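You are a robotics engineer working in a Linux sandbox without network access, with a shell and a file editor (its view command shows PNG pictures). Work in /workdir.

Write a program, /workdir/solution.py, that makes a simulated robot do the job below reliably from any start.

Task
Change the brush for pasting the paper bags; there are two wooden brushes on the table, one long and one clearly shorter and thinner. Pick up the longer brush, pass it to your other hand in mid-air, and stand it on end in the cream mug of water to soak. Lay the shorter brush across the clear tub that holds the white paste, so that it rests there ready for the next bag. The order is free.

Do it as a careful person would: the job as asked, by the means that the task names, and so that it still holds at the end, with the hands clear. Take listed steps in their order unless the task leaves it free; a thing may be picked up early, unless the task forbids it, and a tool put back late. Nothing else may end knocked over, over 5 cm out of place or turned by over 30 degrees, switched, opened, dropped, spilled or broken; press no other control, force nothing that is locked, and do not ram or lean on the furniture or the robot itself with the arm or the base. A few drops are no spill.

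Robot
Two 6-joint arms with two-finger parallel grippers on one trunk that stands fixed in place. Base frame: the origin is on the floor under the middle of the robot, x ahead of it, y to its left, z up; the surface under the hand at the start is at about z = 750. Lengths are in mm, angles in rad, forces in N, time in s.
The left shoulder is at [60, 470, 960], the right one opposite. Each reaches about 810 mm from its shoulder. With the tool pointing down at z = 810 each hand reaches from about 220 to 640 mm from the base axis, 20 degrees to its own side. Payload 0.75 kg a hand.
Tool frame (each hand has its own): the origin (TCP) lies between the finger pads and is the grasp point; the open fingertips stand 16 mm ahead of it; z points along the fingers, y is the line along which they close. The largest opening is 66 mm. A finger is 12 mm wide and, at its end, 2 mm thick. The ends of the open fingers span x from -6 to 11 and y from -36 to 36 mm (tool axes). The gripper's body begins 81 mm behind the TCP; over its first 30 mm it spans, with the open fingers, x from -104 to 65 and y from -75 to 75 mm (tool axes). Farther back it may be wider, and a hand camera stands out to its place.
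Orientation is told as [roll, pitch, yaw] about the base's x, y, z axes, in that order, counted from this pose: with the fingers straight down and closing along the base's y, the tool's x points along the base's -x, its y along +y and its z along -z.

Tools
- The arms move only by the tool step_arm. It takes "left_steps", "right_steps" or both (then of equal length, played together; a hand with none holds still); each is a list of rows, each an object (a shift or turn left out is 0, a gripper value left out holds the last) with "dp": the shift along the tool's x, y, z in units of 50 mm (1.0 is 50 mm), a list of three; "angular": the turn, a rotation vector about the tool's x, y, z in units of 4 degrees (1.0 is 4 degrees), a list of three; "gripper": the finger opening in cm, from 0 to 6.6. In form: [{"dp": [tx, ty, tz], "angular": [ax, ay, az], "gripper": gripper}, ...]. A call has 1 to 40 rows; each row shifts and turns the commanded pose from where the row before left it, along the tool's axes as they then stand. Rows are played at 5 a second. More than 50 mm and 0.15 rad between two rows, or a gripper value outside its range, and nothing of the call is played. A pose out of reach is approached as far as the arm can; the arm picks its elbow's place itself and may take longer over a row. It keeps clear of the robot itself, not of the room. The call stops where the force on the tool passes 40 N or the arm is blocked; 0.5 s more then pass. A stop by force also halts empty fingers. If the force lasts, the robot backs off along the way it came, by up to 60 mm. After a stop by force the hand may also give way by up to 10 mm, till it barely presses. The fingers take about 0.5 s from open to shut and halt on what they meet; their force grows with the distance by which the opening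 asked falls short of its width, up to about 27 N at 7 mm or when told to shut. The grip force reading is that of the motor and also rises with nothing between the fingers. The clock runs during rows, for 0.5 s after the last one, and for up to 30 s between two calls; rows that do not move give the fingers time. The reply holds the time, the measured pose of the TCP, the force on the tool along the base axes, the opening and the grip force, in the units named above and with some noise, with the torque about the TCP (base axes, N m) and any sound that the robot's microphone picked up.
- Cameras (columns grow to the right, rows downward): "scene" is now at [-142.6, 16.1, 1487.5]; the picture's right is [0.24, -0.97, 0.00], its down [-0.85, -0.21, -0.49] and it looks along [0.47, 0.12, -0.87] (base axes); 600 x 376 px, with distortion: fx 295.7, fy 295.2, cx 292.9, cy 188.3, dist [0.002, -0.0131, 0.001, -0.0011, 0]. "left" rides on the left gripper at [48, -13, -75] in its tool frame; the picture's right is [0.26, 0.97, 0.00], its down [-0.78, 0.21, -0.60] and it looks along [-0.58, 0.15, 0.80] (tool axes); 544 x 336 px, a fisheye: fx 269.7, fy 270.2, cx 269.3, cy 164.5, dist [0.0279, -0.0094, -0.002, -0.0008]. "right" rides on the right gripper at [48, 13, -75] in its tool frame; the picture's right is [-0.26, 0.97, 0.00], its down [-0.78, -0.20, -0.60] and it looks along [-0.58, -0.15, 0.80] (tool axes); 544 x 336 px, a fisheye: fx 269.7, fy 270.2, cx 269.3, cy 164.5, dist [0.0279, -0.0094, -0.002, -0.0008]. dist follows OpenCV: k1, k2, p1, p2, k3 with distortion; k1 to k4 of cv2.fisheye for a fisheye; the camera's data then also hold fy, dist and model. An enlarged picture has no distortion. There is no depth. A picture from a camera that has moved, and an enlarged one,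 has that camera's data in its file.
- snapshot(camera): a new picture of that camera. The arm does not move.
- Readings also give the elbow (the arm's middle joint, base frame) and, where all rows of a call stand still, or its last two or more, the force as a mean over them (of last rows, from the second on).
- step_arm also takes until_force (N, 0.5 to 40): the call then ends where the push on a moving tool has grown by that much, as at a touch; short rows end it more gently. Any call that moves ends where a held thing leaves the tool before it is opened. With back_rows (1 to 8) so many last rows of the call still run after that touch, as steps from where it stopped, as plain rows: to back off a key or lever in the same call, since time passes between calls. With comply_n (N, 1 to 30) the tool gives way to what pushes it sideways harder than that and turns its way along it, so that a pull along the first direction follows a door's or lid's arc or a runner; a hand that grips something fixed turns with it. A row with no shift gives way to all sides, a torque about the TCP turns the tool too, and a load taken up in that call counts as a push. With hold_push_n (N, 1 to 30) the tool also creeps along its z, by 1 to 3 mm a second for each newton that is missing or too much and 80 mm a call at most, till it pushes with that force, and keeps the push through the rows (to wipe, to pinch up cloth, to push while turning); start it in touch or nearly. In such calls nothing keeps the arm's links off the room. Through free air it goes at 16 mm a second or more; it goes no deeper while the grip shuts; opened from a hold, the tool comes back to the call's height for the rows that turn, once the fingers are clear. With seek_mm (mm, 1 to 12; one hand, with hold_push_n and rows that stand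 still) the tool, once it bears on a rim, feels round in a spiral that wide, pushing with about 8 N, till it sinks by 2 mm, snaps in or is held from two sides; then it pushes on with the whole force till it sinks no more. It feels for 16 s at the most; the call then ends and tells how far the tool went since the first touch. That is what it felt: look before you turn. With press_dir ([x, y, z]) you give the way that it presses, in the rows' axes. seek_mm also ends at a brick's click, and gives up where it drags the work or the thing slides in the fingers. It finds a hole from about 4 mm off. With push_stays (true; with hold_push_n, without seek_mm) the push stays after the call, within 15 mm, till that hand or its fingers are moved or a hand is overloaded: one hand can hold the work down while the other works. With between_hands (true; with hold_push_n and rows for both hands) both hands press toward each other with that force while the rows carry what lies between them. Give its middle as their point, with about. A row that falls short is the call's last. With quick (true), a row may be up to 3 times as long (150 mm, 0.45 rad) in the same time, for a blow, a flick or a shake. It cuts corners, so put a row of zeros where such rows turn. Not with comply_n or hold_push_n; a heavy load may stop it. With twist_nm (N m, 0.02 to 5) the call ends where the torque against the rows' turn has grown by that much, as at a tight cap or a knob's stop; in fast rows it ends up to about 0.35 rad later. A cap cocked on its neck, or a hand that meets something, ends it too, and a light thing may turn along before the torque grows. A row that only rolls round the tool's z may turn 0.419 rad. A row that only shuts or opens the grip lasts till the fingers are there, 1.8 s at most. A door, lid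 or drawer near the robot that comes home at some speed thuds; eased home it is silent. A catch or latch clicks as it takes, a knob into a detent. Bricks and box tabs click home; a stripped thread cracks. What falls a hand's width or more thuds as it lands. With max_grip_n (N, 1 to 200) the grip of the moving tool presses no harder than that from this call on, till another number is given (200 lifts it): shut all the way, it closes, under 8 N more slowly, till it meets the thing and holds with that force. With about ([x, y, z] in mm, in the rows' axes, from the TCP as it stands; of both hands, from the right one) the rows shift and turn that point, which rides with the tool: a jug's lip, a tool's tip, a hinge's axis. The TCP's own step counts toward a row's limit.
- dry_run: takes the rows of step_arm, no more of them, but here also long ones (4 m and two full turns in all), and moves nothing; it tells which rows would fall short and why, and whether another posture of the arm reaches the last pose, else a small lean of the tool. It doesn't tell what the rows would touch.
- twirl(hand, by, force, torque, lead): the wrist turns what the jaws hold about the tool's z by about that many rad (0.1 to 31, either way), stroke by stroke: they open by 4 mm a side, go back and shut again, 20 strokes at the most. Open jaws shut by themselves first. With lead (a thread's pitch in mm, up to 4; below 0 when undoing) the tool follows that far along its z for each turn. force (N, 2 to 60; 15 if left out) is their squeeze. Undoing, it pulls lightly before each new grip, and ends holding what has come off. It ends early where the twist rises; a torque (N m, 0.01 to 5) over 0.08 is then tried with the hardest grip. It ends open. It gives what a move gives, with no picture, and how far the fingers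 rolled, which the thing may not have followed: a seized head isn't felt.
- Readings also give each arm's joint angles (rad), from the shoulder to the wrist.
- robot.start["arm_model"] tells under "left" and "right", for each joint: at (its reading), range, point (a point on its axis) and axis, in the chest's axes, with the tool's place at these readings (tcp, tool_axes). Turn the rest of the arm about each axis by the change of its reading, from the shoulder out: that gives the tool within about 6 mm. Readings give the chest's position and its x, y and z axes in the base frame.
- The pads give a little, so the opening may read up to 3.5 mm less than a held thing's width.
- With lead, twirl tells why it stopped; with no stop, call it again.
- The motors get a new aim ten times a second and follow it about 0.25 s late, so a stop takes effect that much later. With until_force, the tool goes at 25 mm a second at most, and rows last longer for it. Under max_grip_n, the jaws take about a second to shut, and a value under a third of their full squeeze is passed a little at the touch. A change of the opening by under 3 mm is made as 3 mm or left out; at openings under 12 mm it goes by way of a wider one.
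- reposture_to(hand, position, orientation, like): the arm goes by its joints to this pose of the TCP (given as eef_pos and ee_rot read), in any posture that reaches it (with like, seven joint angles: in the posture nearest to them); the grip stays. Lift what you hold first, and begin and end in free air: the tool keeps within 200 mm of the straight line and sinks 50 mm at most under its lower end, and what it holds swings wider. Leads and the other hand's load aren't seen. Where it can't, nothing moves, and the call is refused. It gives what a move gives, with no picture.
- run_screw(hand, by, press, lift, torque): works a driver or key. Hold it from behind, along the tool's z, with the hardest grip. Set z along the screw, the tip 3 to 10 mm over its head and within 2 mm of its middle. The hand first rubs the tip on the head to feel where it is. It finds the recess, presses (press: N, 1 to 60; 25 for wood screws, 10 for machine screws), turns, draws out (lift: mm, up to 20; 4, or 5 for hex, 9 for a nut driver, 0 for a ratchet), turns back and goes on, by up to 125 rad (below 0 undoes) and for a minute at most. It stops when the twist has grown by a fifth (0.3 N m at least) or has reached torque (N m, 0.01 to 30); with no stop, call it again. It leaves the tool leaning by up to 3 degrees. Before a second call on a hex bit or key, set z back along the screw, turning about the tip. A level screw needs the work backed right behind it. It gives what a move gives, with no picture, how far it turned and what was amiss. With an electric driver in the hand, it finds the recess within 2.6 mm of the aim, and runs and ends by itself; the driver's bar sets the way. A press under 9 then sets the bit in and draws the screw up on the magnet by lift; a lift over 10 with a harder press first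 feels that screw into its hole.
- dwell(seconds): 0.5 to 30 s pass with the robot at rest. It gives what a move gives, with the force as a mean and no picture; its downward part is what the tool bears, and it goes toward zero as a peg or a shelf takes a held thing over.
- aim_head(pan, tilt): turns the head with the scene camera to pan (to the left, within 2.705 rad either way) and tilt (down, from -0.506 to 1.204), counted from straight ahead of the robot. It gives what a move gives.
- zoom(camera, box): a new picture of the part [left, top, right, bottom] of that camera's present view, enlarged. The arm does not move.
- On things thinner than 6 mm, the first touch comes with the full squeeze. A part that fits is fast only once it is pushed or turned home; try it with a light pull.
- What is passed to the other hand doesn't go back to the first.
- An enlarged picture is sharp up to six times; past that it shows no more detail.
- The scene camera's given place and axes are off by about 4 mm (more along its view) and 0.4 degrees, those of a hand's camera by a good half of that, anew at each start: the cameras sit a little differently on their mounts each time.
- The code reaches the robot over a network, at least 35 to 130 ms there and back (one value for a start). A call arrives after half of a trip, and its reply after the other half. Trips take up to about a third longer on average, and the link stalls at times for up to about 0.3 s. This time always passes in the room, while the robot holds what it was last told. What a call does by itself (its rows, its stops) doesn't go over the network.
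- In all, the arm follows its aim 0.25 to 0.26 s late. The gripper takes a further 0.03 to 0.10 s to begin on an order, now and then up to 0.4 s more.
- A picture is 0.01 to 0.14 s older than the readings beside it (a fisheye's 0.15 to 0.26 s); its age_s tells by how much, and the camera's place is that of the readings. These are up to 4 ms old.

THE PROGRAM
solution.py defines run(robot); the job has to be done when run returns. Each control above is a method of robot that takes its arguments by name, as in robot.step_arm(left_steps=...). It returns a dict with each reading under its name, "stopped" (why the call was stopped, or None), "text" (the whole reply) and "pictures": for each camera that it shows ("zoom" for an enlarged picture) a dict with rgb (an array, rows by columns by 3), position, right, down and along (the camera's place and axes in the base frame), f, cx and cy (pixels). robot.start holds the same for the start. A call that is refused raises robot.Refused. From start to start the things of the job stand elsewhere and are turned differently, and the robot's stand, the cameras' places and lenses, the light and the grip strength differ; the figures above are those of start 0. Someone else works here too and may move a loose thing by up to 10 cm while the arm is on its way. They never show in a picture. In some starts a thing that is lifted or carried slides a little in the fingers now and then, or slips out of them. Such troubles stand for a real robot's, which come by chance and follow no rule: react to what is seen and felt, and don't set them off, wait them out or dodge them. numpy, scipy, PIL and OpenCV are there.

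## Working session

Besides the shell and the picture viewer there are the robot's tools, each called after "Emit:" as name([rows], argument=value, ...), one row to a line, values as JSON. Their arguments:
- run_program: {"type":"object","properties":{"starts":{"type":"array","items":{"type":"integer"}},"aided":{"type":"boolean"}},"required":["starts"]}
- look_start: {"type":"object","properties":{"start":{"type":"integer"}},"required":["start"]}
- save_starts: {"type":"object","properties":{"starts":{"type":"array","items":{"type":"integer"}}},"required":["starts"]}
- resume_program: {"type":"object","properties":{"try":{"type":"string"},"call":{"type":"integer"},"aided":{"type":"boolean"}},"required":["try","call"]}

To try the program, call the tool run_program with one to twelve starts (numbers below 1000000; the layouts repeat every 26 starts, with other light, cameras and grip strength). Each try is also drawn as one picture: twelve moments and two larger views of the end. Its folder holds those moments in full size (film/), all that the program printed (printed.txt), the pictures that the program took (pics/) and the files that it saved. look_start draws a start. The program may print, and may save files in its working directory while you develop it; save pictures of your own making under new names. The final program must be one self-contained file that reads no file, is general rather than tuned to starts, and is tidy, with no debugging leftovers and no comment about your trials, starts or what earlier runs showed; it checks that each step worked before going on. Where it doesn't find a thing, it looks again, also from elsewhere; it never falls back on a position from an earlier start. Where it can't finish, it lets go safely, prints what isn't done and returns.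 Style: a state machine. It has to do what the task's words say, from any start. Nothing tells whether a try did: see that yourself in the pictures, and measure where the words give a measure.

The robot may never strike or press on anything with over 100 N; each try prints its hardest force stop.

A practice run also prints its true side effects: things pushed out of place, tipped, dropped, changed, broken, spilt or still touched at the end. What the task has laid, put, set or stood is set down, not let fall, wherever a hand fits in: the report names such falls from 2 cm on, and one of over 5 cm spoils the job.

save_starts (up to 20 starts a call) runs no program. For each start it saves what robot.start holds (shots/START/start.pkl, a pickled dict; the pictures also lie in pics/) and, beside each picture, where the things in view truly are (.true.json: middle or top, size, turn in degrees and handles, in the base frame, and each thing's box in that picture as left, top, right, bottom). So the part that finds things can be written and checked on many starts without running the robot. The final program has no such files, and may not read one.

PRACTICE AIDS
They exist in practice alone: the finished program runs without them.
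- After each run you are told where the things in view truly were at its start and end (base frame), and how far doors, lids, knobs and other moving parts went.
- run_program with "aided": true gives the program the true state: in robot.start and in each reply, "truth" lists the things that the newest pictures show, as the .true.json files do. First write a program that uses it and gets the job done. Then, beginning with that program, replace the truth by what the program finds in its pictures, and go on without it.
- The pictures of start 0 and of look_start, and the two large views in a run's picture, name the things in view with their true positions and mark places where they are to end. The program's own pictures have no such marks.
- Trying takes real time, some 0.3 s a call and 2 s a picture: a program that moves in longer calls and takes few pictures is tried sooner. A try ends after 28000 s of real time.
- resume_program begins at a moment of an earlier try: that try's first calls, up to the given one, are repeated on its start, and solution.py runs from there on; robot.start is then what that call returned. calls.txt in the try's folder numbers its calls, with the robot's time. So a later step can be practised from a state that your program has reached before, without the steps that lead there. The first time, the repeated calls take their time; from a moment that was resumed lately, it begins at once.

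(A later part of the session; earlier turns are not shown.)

```bash
cd /workdir && ls && ls runs | tail -15 && cat runs/027_start102/dbg.txt | head -150
```

```text
__pycache__
build.sh
dev
pics
runs
shots
solution.py
src
src_v1
src_v2
src_v3
start0
026_start62
026_start63
026_start64
026_start65
026_start66
027_start102
027_start52
027_start57
027_start64
027_start76
027_start78
027_start81
027_start86
027_start87
027_start97
STATE survey t0 cpu1
      t3 l n10 p[ 343.2  469.6 1075.9] q[  0 -14 102   0  93   0] F[14  0  8] w66.0 g0.0 
      t6 r n13 p[ 341.2 -470.4 1077.2] q[ -1 -14 102   1  93  -1] F[13  1  7] w66.0 g0.1 
    pic#0 zoom
    pic#1 zoom
    pic#2 zoom
    pic#3 zoom
    mug share 0.99 ring 1.00
    tub score 0.69 paste 0.58 31130
    standing score 0.00 towards 0 veer 0 lean 34
    handle 0 long brush n97 whole[1 1] tufts[1. 0.] misfit 37.8 bias 0.16 mid[589.  106.9 811. ] yaw-116.2 el0.0
    handle 0 long brush n97 whole[1 1] tufts[0. 1.] misfit 7.4 bias -0.07 mid[616.  161.7 811. ] yaw63.8 el0.0
    handle 1 narrow brush n59 whole[1 1] tufts[1.  0.1] misfit 33.6 bias -0.20 mid[430.8 -80.3 755. ] yaw-123.0 el0.0
    handle 1 narrow brush n59 whole[1 1] tufts[0.1 1. ] misfit 3.3 bias -0.26 mid[465.1 -27.5 755. ] yaw57.0 el0.0
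  mug [660.2 -77.4 845. ] 12 TRUE [639.0, -74.0, 797.0] yaw169.0 foot750.0
  tub [630.7 164.6 806. ] 99 TRUE [629.0, 164.0, 778.0] yaw-81.0 foot750.0
  long mid[616.  161.7 811. ] yaw63.8 el0.0 TRUE [614.0, 163.0, 811.0] yaw64.0 el1 foot805.0
  narrow mid[465.1 -27.5 755. ] yaw57.0 el0.0 TRUE [463.0, -25.0, 755.0] yaw58.0 el1 foot749.0
STATE pick_long t6 cpu7
  plan left cost 2.2+0.3 s 45 z [ 0.5 -0.2 -0.8]
      t16 l n2 p[ 341.9  470.  1075.6] q[  0 -14 102  -1  93   0] F[7 0 2] w38.0 g0.2 
      t20 l n17 p[522.9  73.6 884. ] q[ -44   37   74   16   39 -117] F[-14  15   2] w38.0 g0.0 
      t22 l n5 p[530.4  60.9 861.7] q[ -44   42   70   15   38 -117] F[-16  14   2] w38.0 g0.0 
    pic#4 left
    measure n94 whole[0 1] misfit 20.2 bias 0.12 d [-4.9 -0.5  0.7] a [-0.6  0.5]
  standoff 65.0 error [2.1 0.  0.8] moved [-2.2 -4.3 -0.8]
      t24 l n6 p[546.7  48.7 828.7] q[ -44   49   64   16   37 -118] F[-14  13   4] w38.0 g0.0 
    pic#5 left
    measure n98 whole[0 1] misfit 15.0 bias 0.03 d [-1.5 -0.2 -3. ] a [-0.1  0.7]
  standoff 28.0 error [-1.7 -0.4 -3.8] moved [-3.7 -3.5  1.6]
      t25 l n5 p[561.3  43.4 808. ] q[ -43   54   58   14   38 -117] F[-20  19   3] w38.0 g0.0 
    pic#6 left
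    measure n79 whole[0 0] misfit 11.3 bias -0.03 d [-0.9 -0.7  1. ] a [-0.  -0.8]
  standoff 0 error [ 0.   2.5 -0.6] moved [-3.8 -3.5  0.4]
      t27 l n2 p[562.   43.2 808.3] q[ -43   54   58   14   38 -116] F[-2  2  5] w5.0 g22.0 
      t30 l n11 p[544.3  56.3 875.9] q[ -43   44   63   13   44 -115] F[ 20 -18  -6] w5.0 g22.1 
STATE pass_on t30 cpu8
  plan cost 3.0 s 47
      t34 l n16 p[447.2  -5.3 924.7] q[-41  37  72 -45  48 -17] F[ 12 -13  -5] w5.0 g22.3 
    pic#7 zoom
    measure n62 whole[1 1] misfit 18.9 bias 0.07 d [ 7.4 -0.4 -1.2] a [-0.2 -0.6]
  held mid[577.6   1.  929.5] yaw0.6 el0.1 TRUE [576.0, 2.0, 932.0] yaw0.0 el2 foot921.0
      t36 r n2 p[ 339.6 -470.7 1077.5] q[ -1 -15 102   1  93  -1] F[6 1 1] w66.0 g0.0 
      t40 r n16 p[518.6 -88.1 931.7] q[ 22  47  81 103  73 -40] F[-13  -7   6] w66.0 g0.1 
      t42 r n6 p[518.2 -58.6 928.3] q[ 25  50  77 105  71 -40] F[-16 -10   5] w66.0 g0.1 
    pic#8 right
    measure n71 whole[0 1] misfit 16.5 bias -0.12 d [ 0.6 -1.5  4.4] a [-1.9  1.2]
  standoff 65.0 error [-0.2  2.6  5.4] moved [0.6 4.4 1.5]
      t44 r n6 p[516.9 -16.6 930. ] q[ 29  53  71 107  67 -39] F[-16 -12   6] w66.0 g0.0 
    pic#9 right
    measure n78 whole[0 1] misfit 11.0 bias 0.16 d [-2.  -1.   0.7] a [-0.1 -0.9]
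  standoff 28.0 error [-1.1  1.8  1. ] moved [0.5 5.1 2.5]
      t46 r n5 p[518.3  12.6 930.7] q[ 32  55  65 107  63 -36] F[-17 -12   6] w66.0 g0.1 
    pic#10 right
    measure n80 whole[0 0] misfit 13.2 bias -0.06 d [ 6.  -1.4 -3. ] a [0.1 0.2]
  standoff 0 error [ 0.6  2.6 -3.1] moved [0.5 2.1 3.9]
      t48 r n2 p[519.1  12.8 931. ] q[ 32  55  65 107  63 -36] F[-11  -8   4] w5.4 g21.7 
      t50 l n8 p[447.1  -4.5 928.9] q[-41  36  72 -45  49 -17] F[ 6 -6 -4] w48.3 g0.0 
      t53 l n11 p[447.3  57.8 992.5] q[-35  25  79 -44  56 -16] F[ 17 -15   0] w48.3 g0.1 
      t56 l n15 p[ 340.1  473.3 1084.5] q[  2 -15 102  -2  93   2] F[14 -1  6] w48.3 g0.1 
STATE stand_long t56 cpu9
  plan cost 1.3 s 107
      t64 r n27 p[ 696.4 -160.3 1116.7] q[ 17  43  60 124  44  76] F[ 4  1 -7] w5.4 g22.2 
    pic#11 zoom
    pic#12 zoom
    mug share 1.00 ring 1.00
    mug share 1.00 ring 1.00
    mugs [654.4 -78.1 845. ] [662.6 -78.2 845. ]
    measure n81 whole[0 1] n81 whole[1 1] misfit 7.2 bias -0.08 d [-16.2   3.6   3.2] a [-1.9 -0.4]
  held mid[ 684.3 -146.9 1072.1] yaw107.8 el-67.5 TRUE [685.0, -146.0, 1068.0] yaw114.0 el65 foot909.0
  TIPERR [4.7 2.7 4.4] true [ 1.1 -9.4 65.2]
  tip over mug [ 5.8 -6.7 69.6] lean 22
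      t70 r n7 p[ 689.  -158.1 1103.7] q[ 17  43  64 131  47  68] F[7 1 5] w5.4 g21.8 
      t72 r n6 p[ 689.9 -152.  1076.9] q[ 18  45  65 131  47  67] F[5 2 6] w5.4 g21.8 
      t73 r n4 p[ 689.4 -151.7 1070.1] q[ 18  45  65 131  48  68] F[5 2 3] w5.4 g22.6 
      t74 r n4 p[ 689.9 -154.2 1068.1] q[ 17  45  65 130  48  67] F[-8 -1  2] w5.4 g22.0 
    pic#13 zoom
    pic#14 zoom
    mug share 0.99 ring 0.93
    mug share 1.00 ring 0.93
    mugs [654.6 -78.1 845. ] [662.4 -78.  845. ]
    measure n82 whole[1 1] n83 whole[0 1] misfit 6.6 bias -0.02 d [-0.2  1.9 -1.3] a [ 0.3 -0.2]
  held mid[ 675.  -141.2 1024. ] yaw109.8 el-67.8 TRUE [678.0, -141.0, 1017.0] yaw115.0 el65 foot858.0
  TIPERR [1.5 2.4 7. ] true [-6.9 -4.8 14.2]
  tip over mug [-5.5 -2.5 21.2] lean 22
      t83 r n15 p[ 691.4 -137.4  963.3] q[ 19  57  64 139  54  56] F[-12  -4   8] w5.4 g22.3 
      t84 r n4 p[ 691.  -136.7  963.1] q[ 19  57  64 139  54  56] F[-12  -6  10] w5.4 g22.4 
    pic#15 zoom
    pic#16 zoom
    mug share 0.95 ring 0.95
    mug share 0.93 ring 0.95
    mugs [654.3 -77.9 845. ] [662.5 -78.  845. ]
    measure n82 whole[1 0] n82 whole[0 0] misfit 5.4 bias -0.02 d [ 2.9 -4.8  1.9] a [ 0.2 -0.2]
  held mid[ 680.5 -123.3  915.4] yaw109.7 el-67.2 TRUE [679.0, -122.0, 914.0] yaw114.0 el65 foot755.0
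  TIPERR [5.2 1.  1.4] true [ -5.4  15.8 -88.3]
  tip in mug [ -0.2  16.8 -86.8]
      t92 r n11 p[ 691.3 -136.6  963.6] q[ 19  57  64 139  54  56] F[-1  0  1] w64.1 g0.0 
      t95 r n11 p[ 637.3 -197.9  916.3] q[ 14  51  87 139  68  48] F[ 16   6 -11] w64.1 g0.0 
STATE survey t95 cpu12
      t101 r n25 p[ 337.1 -472.6 1086.8] q[ -1 -17 102   1  93  -1] F[13 -1  4] w64.1 g0.1 
    pic#17 zoom
    pic#18 zoom
    pic#19 zoom
    pic#20 zoom
    mug share 0.94 ring 0.92
    tub score 0.78 paste 0.85 31333
    standing score 1.00 towards 285 veer 0 lean 34
    handle 0 narrow brush n59 whole[1 1] tufts[1.  0.1] misfit 34.8 bias -0.15 mid[431.  -80.6 755. ] yaw-123.0 el0.0
    handle 0 narrow brush n59 whole[1 1] tufts[0.1 1. ] misfit 2.7 bias -0.22 mid[465.3 -27.7 755. ] yaw57.0 el0.0
  mug [660.3 -77.3 845. ] 13 TRUE [639.0, -74.0, 797.0] yaw169.0 foot750.0
  tub [630.4 164.6 806. ] 99 TRUE [629.0, 164.0, 778.0] yaw-81.0 foot750.0
  long mid[ 676.9 -139.1  898.4] yaw105.0 el-56.0 TRUE [671.0, -141.0, 903.0] yaw105.0 el57 foot755.0
  narrow mid[465.3 -27.7 755. ] yaw57.0 el0.0 TRUE [463.0, -25.0, 755.0] yaw58.0 el1 foot749.0
STATE pick_narrow t101 cpu17
  plan left cost 4.1+6.5 s 135 z [ 0.1 -0.4 -0.9]
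      t111 l n2 p[ 336.1  474.1 1085.2] q[  2 -16 102  -2  93   2] F[ 2  0 -1] w38.3 g0.0 
      t115 l n19 p[459.8  24.5 840.3] q[-45  43  70 -13  46 -92] F[-12  14   3] w38.3 g0.1 
      t117 l n5 p[460.5  11.  824.7] q[-45  46  67 -15  45 -91] F[-11  13   4] w38.3 g0.1 
    pic#21 left
    measure n30 whole[0 1] misfit 3.2 bias 0.11 d [-7.4 -2.9  0.2] a [-1.1 -4.2]
  standoff 65.0 error [6.2 3.2 2.6] moved [-6.3 -4.7 -1.2]
      t119 l n6 p[460.7  -6.9 788.2] q[-47  52  63 -14  44 -94] F[-16  19   5] w38.3 g0.0 
    pic#22 left
  TROUBLE the left hand's camera does not find the narrow brush
STATE recover t119 cpu19
      t121 l n8 p[449.8   9.8 813.5] q[-46  46  69 -15  44 -94] F[ 17 -19  -7] w38.3 g0.2 
STATE survey t121 cpu19
      t126 l n19 p[ 340.2  476.  1083.1] q[  3 -15 102  -2  93   2] F[15  0  6] w38.3 g0.1 
    pic#23 zoom
    pic#24 zoom
    pic#25 zoom
    pic#26 zoom
    mug share 0.94 ring 0.93
    tub score 0.79 paste 0.85 31181
    standing score 1.00 towards 285 veer 0 lean 34
    handle 0 narrow brush n59 whole[1 1] tufts[1.  0.1] misfit 33.3 bias -0.19 mid[ 452.3 -145.2  755. ] yaw-133.0 el0.0
    handle 0 narrow brush n59 whole[1 1] tufts[0.1 1. ] misfit 2.5 bias -0.26 mid[495.3 -99.1 755. ] yaw47.0 el0.0
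  mug [660.3 -77.4 845. ] 12 TRUE [639.0, -74.0, 797.0] yaw169.0 foot750.0
  tub [630.4 164.6 806. ] 96 TRUE [629.0, 164.0, 778.0] yaw-81.0 foot750.0
  long mid[ 676.9 -139.2  898.4] yaw105.0 el-56.0 TRUE [671.0, -141.0, 903.0] yaw105.0 el57 foot755.0
  narrow mid[495.3 -99.1 755. ] yaw47.0 el0.0 TRUE [494.0, -96.0, 755.0] yaw47.0 el1 foot748.0
STATE pick_narrow t126 cpu26
  plan left cost 19.6+5.2 s 165 z [ 0.5 -0.4 -0.8]
      t136 l n2 p[ 338.5  476.4 1082.6] q[  3 -16 102  -2  93   2] F[8 1 2] w38.3 g0.1 
      t141 l n21 p[473.8 -19.2 828.9] q[ -52   45   75   16   23 -111] F[-11  16   4] w38.3 g0.0 
      t142 l n5 p[487.  -39.5 814. ] q[ -52   51   67   14   23 -110] F[-15  20   4] w38.3 g0.1 
    pic#27 left
    measure n21 whole[0 1] misfit 3.7 bias 0.08 d [-8.1  0.6  1.4] a [-0.4 -0.8]
  standoff 65.0 error [5.  1.5 0.6] moved [-4.5 -6.8 -0.7]
      t144 l n6 p[501.9 -59.8 783. ] q[ -52   60   55   12   26 -108] F[-18  23   5] w38.3 g0.1 
```

```bash
cd /workdir && wc -l src/* && cat src/a_base.py src/e_job.py
```

```text
  304 src/a_base.py
  352 src/b_find.py
   99 src/b_view.py
  231 src/c_plan.py
  102 src/d_rig.py
  146 src/e_aided.py
  452 src/e_job.py
   49 src/x_dbg.py
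 1735 total
"""Change the pasting brush.

The long brush is picked up, passed to the other hand and stood in the mug; the
narrow one is laid across the paste tub. Lengths are in mm, angles in rad, and
poses are 4 x 4 matrices in the base frame (most functions take stacks of them).
"""
from collections import Counter, defaultdict
from dataclasses import dataclass

import cv2
import numpy as np
from scipy import ndimage
from scipy.optimize import least_squares
from scipy.spatial.transform import Rotation

X, Y, Z = np.eye(3)
DEG = np.pi / 180
HANDS = ("left", "right")
OTHER = {"left": "right", "right": "left"}

# The things of the job.
TABLE = 750.0
MUG_RIM, MUG_FLOOR = TABLE + 95, TABLE + 7
MUG_RADIUS, MUG_BORE, MUG_HANDLE = 39.0, 35.0, 78.0
TUB_RIM, PASTE_TOP = TABLE + 56, TABLE + 46
TUB_HALF, TUB_CORNER = np.array([89.0, 60.0]), 16.0


@dataclass(frozen=True)
class Kind:
    """A brush. Its frame has the origin at the butt and x towards the bristles."""
    name: str
    length: float
    wood: float
    balance: float
    diameters: tuple  # of the wooden handle, at equal steps from the butt to the ferrule

    def radius(self, s):
        steps = np.linspace(0, self.wood, len(self.diameters))
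        return np.interp(s, steps, self.diameters) / 2


LONG = Kind("long brush", 341.0, 280.0, 190.0, (8.4, 9.7, 10.6, 11.3, 12.3, 12.0))
NARROW = Kind("narrow brush", 248.0, 185.0, 135.0, (6.2, 7.2, 8.0, 8.7, 9.6, 9.2))

# The robot.
SHOULDER = {"left": np.array([60.0, 470.0, 960.0]), "right": np.array([60.0, -470.0, 960.0])}
UPPER_ARM, FOREARM, WRIST_TO_TCP, ELBOW_OFFSET = 305.9, 300.0, 200.0, 0.1974
JOINT_LOW = np.array([-2.0, -1.5, 0.7, -2.85, 0.25, -2.9])
JOINT_HIGH = np.array([2.0, 1.17, 2.9, 2.85, 2.05, 2.9])
PLATE_FRONT, PLATE_BOTTOM, PLATE_TOP = 175.0, 790.0, 831.0
KEEP_OUT = 7.0  # the controller holds the arms this far off the plate
FINGERTIP, WIDE_OPEN = 16.0, 66.0
HAND_CAMERA = np.array([48.0, 0.0, -75.0])
NECK, NECK_TO_EYE = np.array([-207.0, 0.0, 1505.0]), 80.0
TOOL_DOWN = np.diag([-1.0, 1.0, -1.0])


class Trouble(Exception):
    """A step did not work out."""


# ---------------------------------------------------------------- geometry

def unit(v):
    return v / np.maximum(np.linalg.norm(v, axis=-1, keepdims=True), 1e-9)


def dot(a, b):
    return np.sum(a * b, axis=-1)


def heading(angle):
    return np.stack([np.cos(angle), np.sin(angle), np.zeros_like(angle)], axis=-1)


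def scaled(amount, v):
    return np.asarray(amount, float)[..., None] * v


def pose_of(rotation, origin):
    origin = np.asarray(origin, float)
    pose = np.zeros(np.broadcast_shapes(rotation.shape[:-2], origin.shape[:-1]) + (4, 4))
    pose[..., :3, :3], pose[..., :3, 3], pose[..., 3, 3] = rotation, origin, 1
    return pose


def shift(offset):
    return pose_of(np.eye(3), offset)


def turn(axis, angle):
    angle = np.asarray(angle, float)[..., None, None]
    skew = np.cross(np.eye(3), axis)
    return pose_of(np.eye(3) + np.sin(angle) * skew + (1 - np.cos(angle)) * skew @ skew, np.zeros(3))


def frame(origin, x, z_hint=-Z):
    """The pose with this x axis whose z axis is nearest to z_hint."""
    x = unit(x)
    y = unit(np.cross(z_hint, x))
    return pose_of(np.stack(np.broadcast_arrays(x, y, np.cross(x, y)), axis=-1), origin)


def swivel(a, b):
    """The least turn from direction a to direction b."""
    return pose_of(Rotation.align_vectors([b], [a])[0].as_matrix(), np.zeros(3))


def inverse(pose):
    rotation = np.swapaxes(pose[..., :3, :3], -1, -2)
    return pose_of(rotation, -(rotation @ pose[..., :3, 3:])[..., 0])


def place(pose):
    return pose[..., :3, 3]


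def axis_of(pose, index=0):
    return pose[..., :3, index]


def along(brush, s):
    """The point of a brush at s from its butt."""
    return place(brush) + scaled(s, axis_of(brush))


def carry(pose, points):
    return points @ np.swapaxes(pose[..., :3, :3], -1, -2) + place(pose)[..., None, :]


def twist(a, b):
    """The rotation vector from pose a to pose b, in a's axes."""
    return Rotation.from_matrix(a[:3, :3].T @ b[:3, :3]).as_rotvec()


def gap(a, b):
    return np.linalg.norm(place(a) - place(b), axis=-1)


def between(a, b, shares):
    """Poses on the straight way from a to b."""
    rotations = a[:3, :3] @ Rotation.from_rotvec(scaled(shares, twist(a, b))).as_matrix()
    return pose_of(rotations, place(a) + scaled(shares, place(b) - place(a)))


def combinations(*options):
    return [grid.ravel() for grid in np.meshgrid(*options, indexing="ij")]


# ---------------------------------------------------------------- arm model

def solve_joints(hand, pose):
    """The joint angles for a pose of the TCP, with the elbow up and the wrist bent forward."""
    wrist = place(pose) - WRIST_TO_TCP * axis_of(pose, 2) - SHOULDER[hand]
    waist = np.arctan2(wrist[..., 1], wrist[..., 0])
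    cosine = (dot(wrist, wrist) - UPPER_ARM ** 2 - FOREARM ** 2) / (2 * UPPER_ARM * FOREARM)
    bend = np.arccos(np.clip(cosine, -1, 1))
    upper = (np.arctan2(np.hypot(wrist[..., 0], wrist[..., 1]), wrist[..., 2])
             - np.arctan2(FOREARM * np.sin(bend), UPPER_ARM + FOREARM * np.cos(bend)))
    rest = turn(Y, -upper - bend) @ turn(Z, -waist) @ pose
    return np.stack([waist, upper - ELBOW_OFFSET, bend + ELBOW_OFFSET,
                     np.arctan2(rest[..., 1, 2], rest[..., 0, 2]),
                     np.arccos(np.clip(rest[..., 2, 2], -1, 1)),
                     np.arctan2(rest[..., 2, 1], -rest[..., 2, 0])], axis=-1)


def links(hand, joints):
    """The elbow, the wrist and the TCP's pose at these joint angles."""
    q = np.moveaxis(joints, -1, 0)
    upper = shift(SHOULDER[hand]) @ turn(Z, q[0]) @ turn(Y, q[1] + ELBOW_OFFSET)
    elbow = upper @ shift(UPPER_ARM * Z) @ turn(Y, q[2] - ELBOW_OFFSET)
    wrist = elbow @ shift(FOREARM * Z) @ turn(Z, q[3]) @ turn(Y, q[4]) @ turn(Z, q[5])
    return place(elbow), place(wrist), wrist @ shift(WRIST_TO_TCP * Z)


def strain(joints):
    """A cost that grows towards the joints' limits, the stretched arm and the straight wrist."""
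    room = np.minimum(joints - JOINT_LOW, JOINT_HIGH - joints)
    cost = np.clip(1 - room / np.array([0.3, 0.2, 0.35, 0.4, 0.35, 0.35]), 0, None) ** 2 @ [3, 3, 8, 3, 3, 3]
    return np.where(room.min(-1) < 0, np.inf, cost)


FINGER_BALLS = np.array([[2, 1, 3, 7], [-3, 4, -13, 8], [7, 4, -13, 8], [-10, 7, -30, 10],
                         [14, 7, -30, 10], [-15, 8, -52, 11], [18, 8, -52, 11]], float)
BODY_BALLS = np.array([[x, y, -86, 15] for x in (-15, 15) for y in (-62, -31, 0, 31, 62)]
                      + [[-82, 0, -95, 30], [-45, 0, -100, 20], [50, 0, -76, 20],
                         [-10, 0, -120, 32], [0, 0, -160, 35]], float)


def tool_balls(opening):
    """Balls (x, y, z, radius) that fill the gripper, in the tool frame."""
    finger = FINGER_BALLS + [0, opening / 2, 0, 0]
    return np.concatenate([finger, finger * [1, -1, 1, 1], BODY_BALLS])


def brush_balls(kind, brush):
    points = carry(brush, scaled(np.linspace(0, kind.length, 20), X))
    return np.concatenate([points, np.full(points.shape[:-1] + (1,), 5.0)], axis=-1)


def arm_balls(hand, joints, tool):
    """Balls that fill the arm and what is given in its tool frame, in the base frame."""
    elbow, wrist, tcp = links(hand, joints)
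    elbow, wrist = elbow[..., None, :], wrist[..., None, :]
    shares = np.linspace(0, 1, 7)[:, None]
    points = np.concatenate([carry(tcp, tool[..., :3]), wrist + shares * (elbow - wrist),
                             elbow + shares[1:3] * (SHOULDER[hand] - elbow)], axis=-2)
    radii = np.concatenate([np.broadcast_to(tool[..., 3], points.shape[:-2] + tool.shape[-2:-1]),
                            np.full(points.shape[:-2] + (9,), 45.0)], axis=-1)
    return np.concatenate([points, radii[..., None]], axis=-1)


# ---------------------------------------------------------------- obstacles
# An obstacle is a function that gives the distance of points from it.

def outside(*excess):
    excess = np.stack(excess, axis=-1)
    return np.linalg.norm(np.maximum(excess, 0), axis=-1) + np.minimum(excess.max(-1), 0)


def table_top(points):
    return points[..., 2] - TABLE


def base_plate(points):
    height = np.maximum(points[..., 2] - PLATE_TOP, PLATE_BOTTOM - points[..., 2])
    return outside(points[..., 0] - PLATE_FRONT, height) - KEEP_OUT


def post(centre, radius, top):
    return lambda p: outside(np.linalg.norm(p[..., :2] - centre[:2], axis=-1) - radius, p[..., 2] - top)


def heap(balls):
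    return lambda p: np.min([np.linalg.norm(p - ball[:3], axis=-1) - ball[3] for ball in balls], axis=0)


def rod(kind, brush):
    def distance(points):
        s = np.clip(dot(points - place(brush), axis_of(brush)), 0, kind.length)
        return np.linalg.norm(points - along(brush, s), axis=-1) - 6
    return distance


def beyond_rim(tub, points):
    """How far points lie outside the tub's outline, seen from above."""
    x, y = np.moveaxis(np.abs((points - place(tub)) @ tub[:3, :2]) - TUB_HALF + TUB_CORNER, -1, 0)
    return outside(x, y) - TUB_CORNER


def ground(tub, points):
    """The height of what lies under points: the table, the tub's rim or the paste."""
    beyond = beyond_rim(tub, points)
    return np.select([beyond > 3, beyond > -9], [TABLE, TUB_RIM], PASTE_TOP)


def tub_body(tub):
    def distance(points):
        beyond, z = beyond_rim(tub, points), points[..., 2]
        return np.minimum(outside(np.abs(beyond + 4) - 4, z - TUB_RIM), outside(beyond, z - PASTE_TOP))
    return distance


def mug_body(mug, handle_ways):
    """A mug is told by the middle of its rim."""
    handles = [post(mug + 58 * way, MUG_HANDLE - 60, MUG_RIM - 8) for way in handle_ways]
    parts = [post(mug, MUG_RADIUS + 2, MUG_RIM)] + handles
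    return lambda points: np.min([part(points) for part in parts], axis=0)


FIXTURES = [table_top, base_plate] + [post(SHOULDER[hand], radius, top) for hand in HANDS
                                      for radius, top in ((112, 865), (70, 1000))]


def clearances(balls, obstacles):
    return np.stack([np.min(obstacle(balls[..., :3]) - balls[..., 3], axis=-1)
                     for obstacle in obstacles], axis=-1)


def crowding(balls, obstacles, wanted=20.0):
    """A cost that grows as the balls come near an obstacle, and is infinite within one."""
    room = clearances(balls, obstacles)
    cost = np.sum(np.clip(1 - room / wanted, 0, None) ** 2, axis=-1)
    return np.where(room.min(-1) < 0, np.inf, 3 * cost)


def screened(balls, eye, rays, distances, margin):
    """For each ray from the eye, whether one of the balls is in its way within the distance."""
    offsets = balls[..., None, :3] - eye
    miss = np.linalg.norm(np.cross(offsets, rays[..., None, :, :]), axis=-1)
    nearer = np.linalg.norm(offsets, axis=-1) < distances[..., None, :]
    return np.any((miss < balls[..., None, 3] + margin) & nearer, axis=-2)


def awkwardness(hand, poses, tool, obstacles, wanted=20.0):
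    """The cost of each of a stack of poses; tool holds the same balls for all, or a set for each."""
    joints = solve_joints(hand, poses)
    cost = strain(joints)
    free = np.isfinite(cost)
    balls = arm_balls(hand, joints[free], tool if tool.ndim == 2 else tool[free])
    cost[free] += crowding(balls, obstacles, wanted)
    return cost


# ---------------------------------------------------------------- the job

HEAD_AIMS = ((0.0, 0.95), (0.5, 0.95), (-0.5, 0.95), (0.0, 0.7))
PARK = {hand: pose_of(TOOL_DOWN, SHOULDER[hand] + [280, 0, 120]) for hand in HANDS}
STEREO_PAN = 0.7
MOST_TRIES, MOST_SEARCHES, MOST_FAILURES = 8, 2, 6


def around(spot, reach, heights):
    return np.array([[*(spot[:2] + reach * way[:2]), z] for way in ROUND[::3] for z in heights])


def brush_ends(kind, brush):
    return along(brush, np.array([-15, kind.length + 15]))


def motion_onto(brush, target, s):
    """The least motion that lays a brush along the target, with their points at s together."""
    return shift(along(target, s)) @ swivel(axis_of(brush), axis_of(target)) @ shift(-along(brush, s))


def slope_of(brush):
    return np.arcsin(axis_of(brush)[2])


def sloped(brush, s, slope):
    """The brush turned about its point at s so that it rises towards its bristles at this angle."""
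    direction = np.cos(slope) * unit(axis_of(brush) * [1, 1, 0]) + np.sin(slope) * Z
    return frame(along(brush, s) - s * direction, direction)


class Job:
    """The state machine. A state is a method that returns the next state, or raises Trouble."""

    def __init__(self, robot):
        self.robot, self.rig, self.eyes = robot, Rig(robot), Eyes(robot)
        self.mug = self.tub = self.standing = None
        self.handle_ways = ROUND
        self.lying = {}  # by kind: the pose of a brush as last seen lying
        self.taker = None  # the hand that the long brush has been passed to
        self.set_down = False  # the narrow brush was last let go on the tub; it did not fall there
        self.tried = defaultdict(list)  # by state: the poses that it has aimed for
        self.way_out = None  # a hand that is close to things, and a pose in free air for it
        self.wanted = None  # the kind of brush to search for
        self.tries, self.failures, self.searches = Counter(), Counter(), Counter()

    def run(self):
        state = self.survey
        while state:
            self.tries[state] += 1
            dbg_state(self, state)  #DBG
            try:
                state = state()
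            except Trouble as trouble:
                print(f"{state.__name__}: {trouble}")
                dbg("  TROUBLE", trouble)  #DBG
                self.failures[state] += 1
                if state == self.give_up:
                    break
                state = self.recover if self.failures[state] < MOST_FAILURES else self.give_up
        self.report()

    def report(self):
        undone = [text for text, done in (
            ("the long brush has not been passed to the other hand", self.taker is not None),
            ("the long brush is not seen standing in the mug", self.standing is not None),
            ("the narrow brush is not seen lying across the tub", self.narrow_is_laid())) if not done]
        print("Not done: " + "; ".join(undone) if undone else "Done.")

    # ------------------------------------------------------------ what is known

    def narrow_is_laid(self):
        return self.set_down and NARROW in self.lying and lies_across(self.tub, self.lying[NARROW])

    def obstacles(self, but=None):
        if self.mug is None or self.tub is None:
            return FIXTURES + [lambda points: points[..., 2] - MUG_RIM]
        brushes = list(self.lying.items()) + [(LONG, self.standing)] * (self.standing is not None)
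        return (FIXTURES + [mug_body(self.mug, self.handle_ways), tub_body(self.tub)]
                + [rod(kind, brush) for kind, brush in brushes if kind is not but])
< truncated lines 395-475 >
...), (NEAR, (10, 4, 10)), (0, (14, 7, play))):
            for _ in range(3 if standoff else 2):
                if standoff == 0 and on_table:
                    rig.open(hand, NARROW_OPENING)
                    rig.touch_down(hand, pose)
                else:
                    rig.settle(hand, backed_off(pose, standoff), min(tolerance) * 0.7)
                self.way_out = hand, backed_off(pose, HOVER + 15)
                brush = measure_brush([self.eyes.from_hand(hand)], kind, brush, s, 15.0, 6 * DEG)
                if brush is None:
                    raise Trouble(f"the {hand} hand's camera does not find the {kind.name}")
                seen = inverse(pose) @ brush
                offset = along(seen, s) - along(grip, s)
                if standoff < HOVER and abs(offset[0]) < 20:
                    offset -= dot(offset, axis_of(seen)) * axis_of(seen)
                pose = pose @ shift(offset) @ turn(Z, np.arctan(axis_of(seen)[1] / axis_of(seen)[0]))
                if gap(pose, first) > 45:
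                    raise Trouble(f"the {kind.name} is no longer where it was")
                error = place(inverse(rig.pose(hand)) @ backed_off(pose, standoff))
                dbg(f"  standoff {standoff} error {error} moved {place(pose) - place(first)}")  #DBG
                if np.all(np.abs(error) < tolerance) and not standoff:
                    return brush, True
                if not np.isfinite(awkwardness(hand, pose[None], tool_balls(NARROW_OPENING), [base_plate])[0]):
                    return brush, False
                if np.all(np.abs(error) < tolerance):
                    break
            if abs(error[1]) > 11:
                return brush, False
        return brush, abs(error[2]) < 14

    def pick(self, kind, plans, tried):
        """Lift a lying brush. If the hand cannot get at it as planned, back off and keep the closer look."""
        if not np.isfinite(total_cost(plans)):
            raise Trouble(f"no hand can take the {kind.name} as it lies")
        rig, hand, brush = self.rig, plans[0].hand, self.lying[kind]
        dbg(f"  plan {hand} cost {plans[0].cost:.1f}+{plans[1].cost:.1f} s {held_at(plans[0].grip):.0f} z {axis_of(plans[0].pose, 2)}")  #DBG
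        tried.append(plans[0].pose)
        self.park(OTHER[hand])
        rig.open(hand, PICK_OPENING)
        self.travel(hand, backed_off(plans[0].pose, HOVER + 20))
        seen, ready = self.line_up(hand, kind, plans[0].pose, plans[0].grip)
        if not ready:
            dbg("  TROUBLE replan", dbg_brush(seen, kind))  #DBG
            s = held_at(plans[0].grip)
            self.lying[kind] = raised(sloped(seen, s, slope_of(brush)), along(brush, s)[2] - along(seen, s)[2])
            return self.withdraw()
        rig.grasp(hand, kind, seen)
        del self.lying[kind]
        if kind is LONG and hand != self.taker:
            self.taker = None
        lifted = raised(rig.pose(hand), 22)
        under_plate = PLATE_FRONT + 25 - brush_ends(kind, brush)[:, 0].min()
        if under_plate > 0:
            rig.settle(hand, lifted, 8.0)
            lifted = shift(under_plate * X) @ lifted
        rig.follow(hand, [rig.pose(hand), lifted, backed_off(raised(lifted, 35), 40)], 12.0)
        self.way_out = None

    # ------------------------------------------------------------ states

    def survey(self):
        """With the hands out of the way, find the things."""
        rig = self.rig
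        for hand in sorted(HANDS, key=lambda hand: (hand in rig.held, -rig.pose(hand)[2, 3])):
            if hand not in rig.held or self.hides_vessels(hand):
                self.park(hand)
        for pan, tilt in HEAD_AIMS:
            view = self.eyes.overview(pan, tilt)
            middle, reach = view.at_height(view.axes[2], TABLE) + 90 * heading(pan), (320, 520)
            mug, tub = find_mug(view, middle, reach), find_tub(view, middle, reach)
            if mug is not None and tub is not None:
                break
            for hand in list(rig.held):
                self.park(hand)
        else:
            raise Trouble("the mug and the tub are not both to be seen")
        self.mug, self.tub, self.handle_ways = mug, tub, handle_ways(view, mug)
        if not rig.held:
            self.standing = find_standing(view, mug)
            self.lying = find_lying(view, middle, reach, tub, self.standing)
        dbg_world(self)  #DBG
        return self.choose

    def choose(self):
        for hand, (kind, _) in self.rig.held.items():
            if kind is NARROW:
                return self.lay_narrow
            return self.stand_long if hand == self.taker else self.pass_on
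        for kind, done, state in ((LONG, self.standing is not None, self.pick_long),
                                  (NARROW, self.narrow_is_laid(), self.pick_narrow)):
            if done or self.tries[state] >= MOST_TRIES:
                continue
            if kind in self.lying:
                return state
            if self.searches[kind] < MOST_SEARCHES:
                self.wanted = kind
                return self.search
        return None

    def search(self):
        """Look for a brush with the hands' cameras, first where the robot's plate hides the table."""
        rig, centre = self.rig, (self.mug + place(self.tub)) / 2
        for x, aside in ((225, 0), (225, -220), (225, 220), (430, -170), (430, 170), (600, 0)):
            spot = np.array([x, centre[1] + aside, TABLE])
            plan = min([plan_look(hand, spot, self.obstacles()) for hand in HANDS], key=lambda plan: plan.cost)
            if not np.isfinite(plan.cost):
                continue
            self.park(OTHER[plan.hand])
            rig.open(plan.hand, WIDE_OPEN)
            self.travel(plan.hand, plan.pose)
            found = find_lying(self.eyes.from_hand(plan.hand), spot, (200, 260), self.tub, self.standing)
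            if self.wanted in found:
                self.lying[self.wanted] = found[self.wanted]
                dbg_world(self)  #DBG
                return self.choose
        self.searches[self.wanted] += 1
        raise Trouble(f"the {self.wanted.name} is not found")

    def pick_long(self):
        self.pick(LONG, self.plan_long(), self.tried[self.pick_long])
        return self.choose

    def pass_on(self):
        """Pass the long brush to the other hand in mid-air."""
        rig, (giver,) = self.rig, self.rig.held
        taker, grip = OTHER[giver], rig.held[giver][1]
        self.park(taker)
        for _ in range(3):
            offer, take = plan_meeting(giver, grip, rig.joints(giver), (place(self.tub) + self.mug) / 2,
                                       self.obstacles(), self.tried[self.pass_on])
            dbg(f"  plan cost {offer.cost:.1f} s {held_at(grip):.0f}")  #DBG
            if not np.isfinite(offer.cost):
                raise Trouble("the hands find no place to meet")
            self.travel(giver, offer.pose)
            brush = self.see_held(giver, [self.eyes.close_up(self.held_ends(giver))], 7.0)
            if brush is None:
                brush = rig.pose(giver) @ grip
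                break
            grip = grip_of(rig.pose(giver), brush)
            rig.held[giver] = LONG, grip
            if dot(axis_of(brush), axis_of(offer.pose @ offer.grip)) > np.cos(12 * DEG):
                break
        self.tried[self.pass_on].append(offer.pose)
        taken = receiving_grip(grip)
        pose = motion_onto(offer.pose @ offer.grip, brush, 0) @ take.pose @ take.grip @ inverse(taken)
        rig.open(taker, WIDE_OPEN)
        self.travel(taker, backed_off(pose, HOVER + 30))
        seen, ready = self.line_up(taker, LONG, pose, taken)
        if not ready:
            raise Trouble(f"the {taker} hand cannot be lined up with the long brush")
        rig.grasp(taker, LONG, seen)
        self.taker, self.way_out = taker, (giver, backed_off(rig.pose(giver), 90))
        rig.release(giver, 48)
        self.withdraw()
        self.park(giver)
        return self.choose

    def see_mug(self, hand):
        """Find the mug anew, and return the pose of the brush that is held over it.

        One picture does not tell how far away the brush is, so two are taken and lined up on the mug's rim.
        """
        points = np.vstack([self.held_ends(hand), around(self.mug, 90, (TABLE, MUG_RIM))])
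        views = [self.eyes.close_up(points, aside) for aside in (-STEREO_PAN, STEREO_PAN)]
        mugs = [find_mug(view, self.mug, 110) for view in views]
        if any(mug is None for mug in mugs):
            raise Trouble("the mug is not to be seen under the brush")
        dbg("    mugs", *mugs)  #DBG
        if max(np.linalg.norm(mug - self.mug) for mug in mugs) > 30 or np.linalg.norm(mugs[0] - mugs[1]) > 20:
            raise Trouble("the mug is no longer where it was")
        self.mug = np.mean(mugs, axis=0)
        for view, mug in zip(views, mugs):
            view.align(mug, self.mug)
        brush = self.see_held(hand, views, 15.0)
        if brush is None:
            raise Trouble("the brush is not to be seen over the mug")
        self.rig.held[hand] = LONG, grip_of(self.rig.pose(hand), brush)
        dbg_tip(self, brush)  #DBG
        return brush

    def stand_long(self):
        rig, (hand,) = self.rig, self.rig.held
        grip, tried = rig.held[hand][1], self.tried[self.stand_long]
        plan = plan_stand(hand, grip, self.mug, self.obstacles(), tried, rig.joints(hand), self.room_for_narrow())
        dbg(f"  plan cost {plan.cost:.1f} s {held_at(grip):.0f}")  #DBG
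        if not np.isfinite(plan.cost):
            raise Trouble("the mug is out of reach")
        tried.append(plan.pose)
        self.travel(hand, over_mug(plan.pose @ grip, self.mug, 85) @ inverse(grip))
        for _ in range(6):
            brush = self.see_mug(hand)
            lean = np.clip(np.arccos(-axis_of(brush)[2]), LEAN - 3 * DEG, LEAN + 2 * DEG)
            leaning = in_mug(self.mug, -unit(axis_of(brush) * [1, 1, 0]), lean)
            error = along(brush, LONG.length) - self.mug
            dbg(f"  tip over mug {error} lean {np.degrees(np.arccos(-axis_of(brush)[2])):.0f}")  #DBG
            if np.linalg.norm(error[:2]) < 8 and error[2] < 40:
                break
            height = 25 if np.linalg.norm(error[:2]) < 45 else 45
            rig.settle(hand, motion_onto(brush, over_mug(leaning, self.mug, height), LONG.length) @ rig.pose(hand))
        else:
            raise Trouble("the bristles cannot be brought over the mug")
        start = rig.pose(hand)
        self.way_out = hand, raised(start, 40)
        entry, end = [motion_onto(brush, target, LONG.length) @ start
                      for target in (over_mug(leaning, self.mug, -8), leaning)]
        rig.follow(hand, [start, entry, end], 10.0)
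        rig.settle(hand, end, 4.0, tries=1)
        tip = along(self.see_mug(hand), LONG.length)
        dbg(f"  tip in mug {tip - self.mug}")  #DBG
        if np.linalg.norm((tip - self.mug)[:2]) > MUG_RADIUS + 8 or tip[2] > MUG_FLOOR + 35:
            raise Trouble("the bristles have not gone into the mug")
        if tip[2] > MUG_FLOOR + 8:
            rig.move(hand, raised(rig.pose(hand), MUG_FLOOR - tip[2]), 8.0)
        self.way_out = hand, backed_off(rig.pose(hand), 85)
        self.standing = in_mug(self.mug, -unit(axis_of(leaning) * [1, 1, 0]), RESTING_LEAN)
        rig.release(hand, WIDE_OPEN)
        self.withdraw()
        return self.survey

    def pick_narrow(self):
        self.pick(NARROW, self.plan_narrow(), self.tried[self.pick_narrow])
        self.set_down = False
        return self.choose

    def see_tub(self, hand):
        """Check the tub's place, and return the pose of the brush that is held over it.

        One picture does not tell how the brush slopes, so that is taken from the readings.
        """
        view = self.eyes.close_up(np.vstack([self.held_ends(hand), around(place(self.tub), 150, (TUB_RIM,))]))
        tub, brush = find_tub(view, place(self.tub), 100, trust=0.18), self.see_held(hand, [view], 5.0)
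        if tub is None:
            raise Trouble("the tub is not to be seen")
        if gap(tub, self.tub) > 25:
            raise Trouble("the tub is no longer where it was")
        grip = self.rig.held[hand][1]
        expected = self.rig.pose(hand) @ grip
        return expected if brush is None else sloped(brush, held_at(grip), slope_of(expected))

    def lay_narrow(self):
        rig, (hand,) = self.rig, self.rig.held
        grip, tried = rig.held[hand][1], self.tried[self.lay_narrow]
        plan = plan_lay(hand, self.tried[self.pick_narrow][-1], grip, self.tub, self.obstacles(), tried)
        dbg(f"  plan cost {plan.cost:.1f} s {held_at(grip):.0f} grip {place(grip)} {axis_of(grip)}")  #DBG
        if not np.isfinite(plan.cost):
            raise Trouble("the tub is out of reach")
        tried.append(plan.pose)
        self.travel(hand, raised(plan.pose, LOOK_HEIGHT))
        rig.settle(hand, raised(plan.pose, LOOK_HEIGHT), 8.0)
        target = raised(sloped(plan.pose @ grip, held_at(grip), -5 * DEG), 3)  # the far side of the rim is met first
        pose = motion_onto(self.see_tub(hand), target, held_at(grip)) @ rig.pose(hand)
        dbg(f"  lay change {place(pose) - place(plan.pose)} {np.degrees(twist(plan.pose, pose))}")  #DBG
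        self.way_out = hand, raised(pose, 75)
        rig.settle(hand, raised(pose, 25))
        rig.move(hand, pose, 5.0)
        rig.settle(hand, pose, 5.0, tries=1)
        dbg(f"  lay error {place(rig.pose(hand)) - place(pose)}")  #DBG
        if not lies_across(self.tub, sloped(self.see_tub(hand), held_at(grip), 0)):
            raise Trouble("the narrow brush is not down across the tub")
        self.set_down = True
        rig.release(hand, NARROW_OPENING)
        self.withdraw()
        return self.survey

    def recover(self):
        """Get clear of things, keeping hold of what is still held, and look again."""
        rig = self.rig
        if self.way_out and self.way_out[0] not in rig.held and rig.opening(self.way_out[0]) < NARROW_OPENING:
            rig.open(self.way_out[0], NARROW_OPENING)
        self.withdraw()
        return self.survey

    def give_up(self):
        """Lay a held brush on the table, and park the arms."""
        rig = self.rig
        self.withdraw()
        for hand, (kind, grip) in list(rig.held.items()):
            plan = plan_put_down(hand, kind, grip, (place(self.tub) + self.mug) / 2, self.obstacles())
            if not np.isfinite(plan.cost):
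                raise Trouble(f"there is no free place for the {kind.name}, so it stays in the hand")
            self.travel(hand, raised(plan.pose, HOVER))
            rig.move(hand, raised(plan.pose, -10), 6.0)
            rig.release(hand, NARROW_OPENING)
            rig.move(hand, raised(plan.pose, HOVER + 15), 12.0)
        for hand in HANDS:
            self.park(hand)
        return None


def run(robot):
    Job(robot).run()
```

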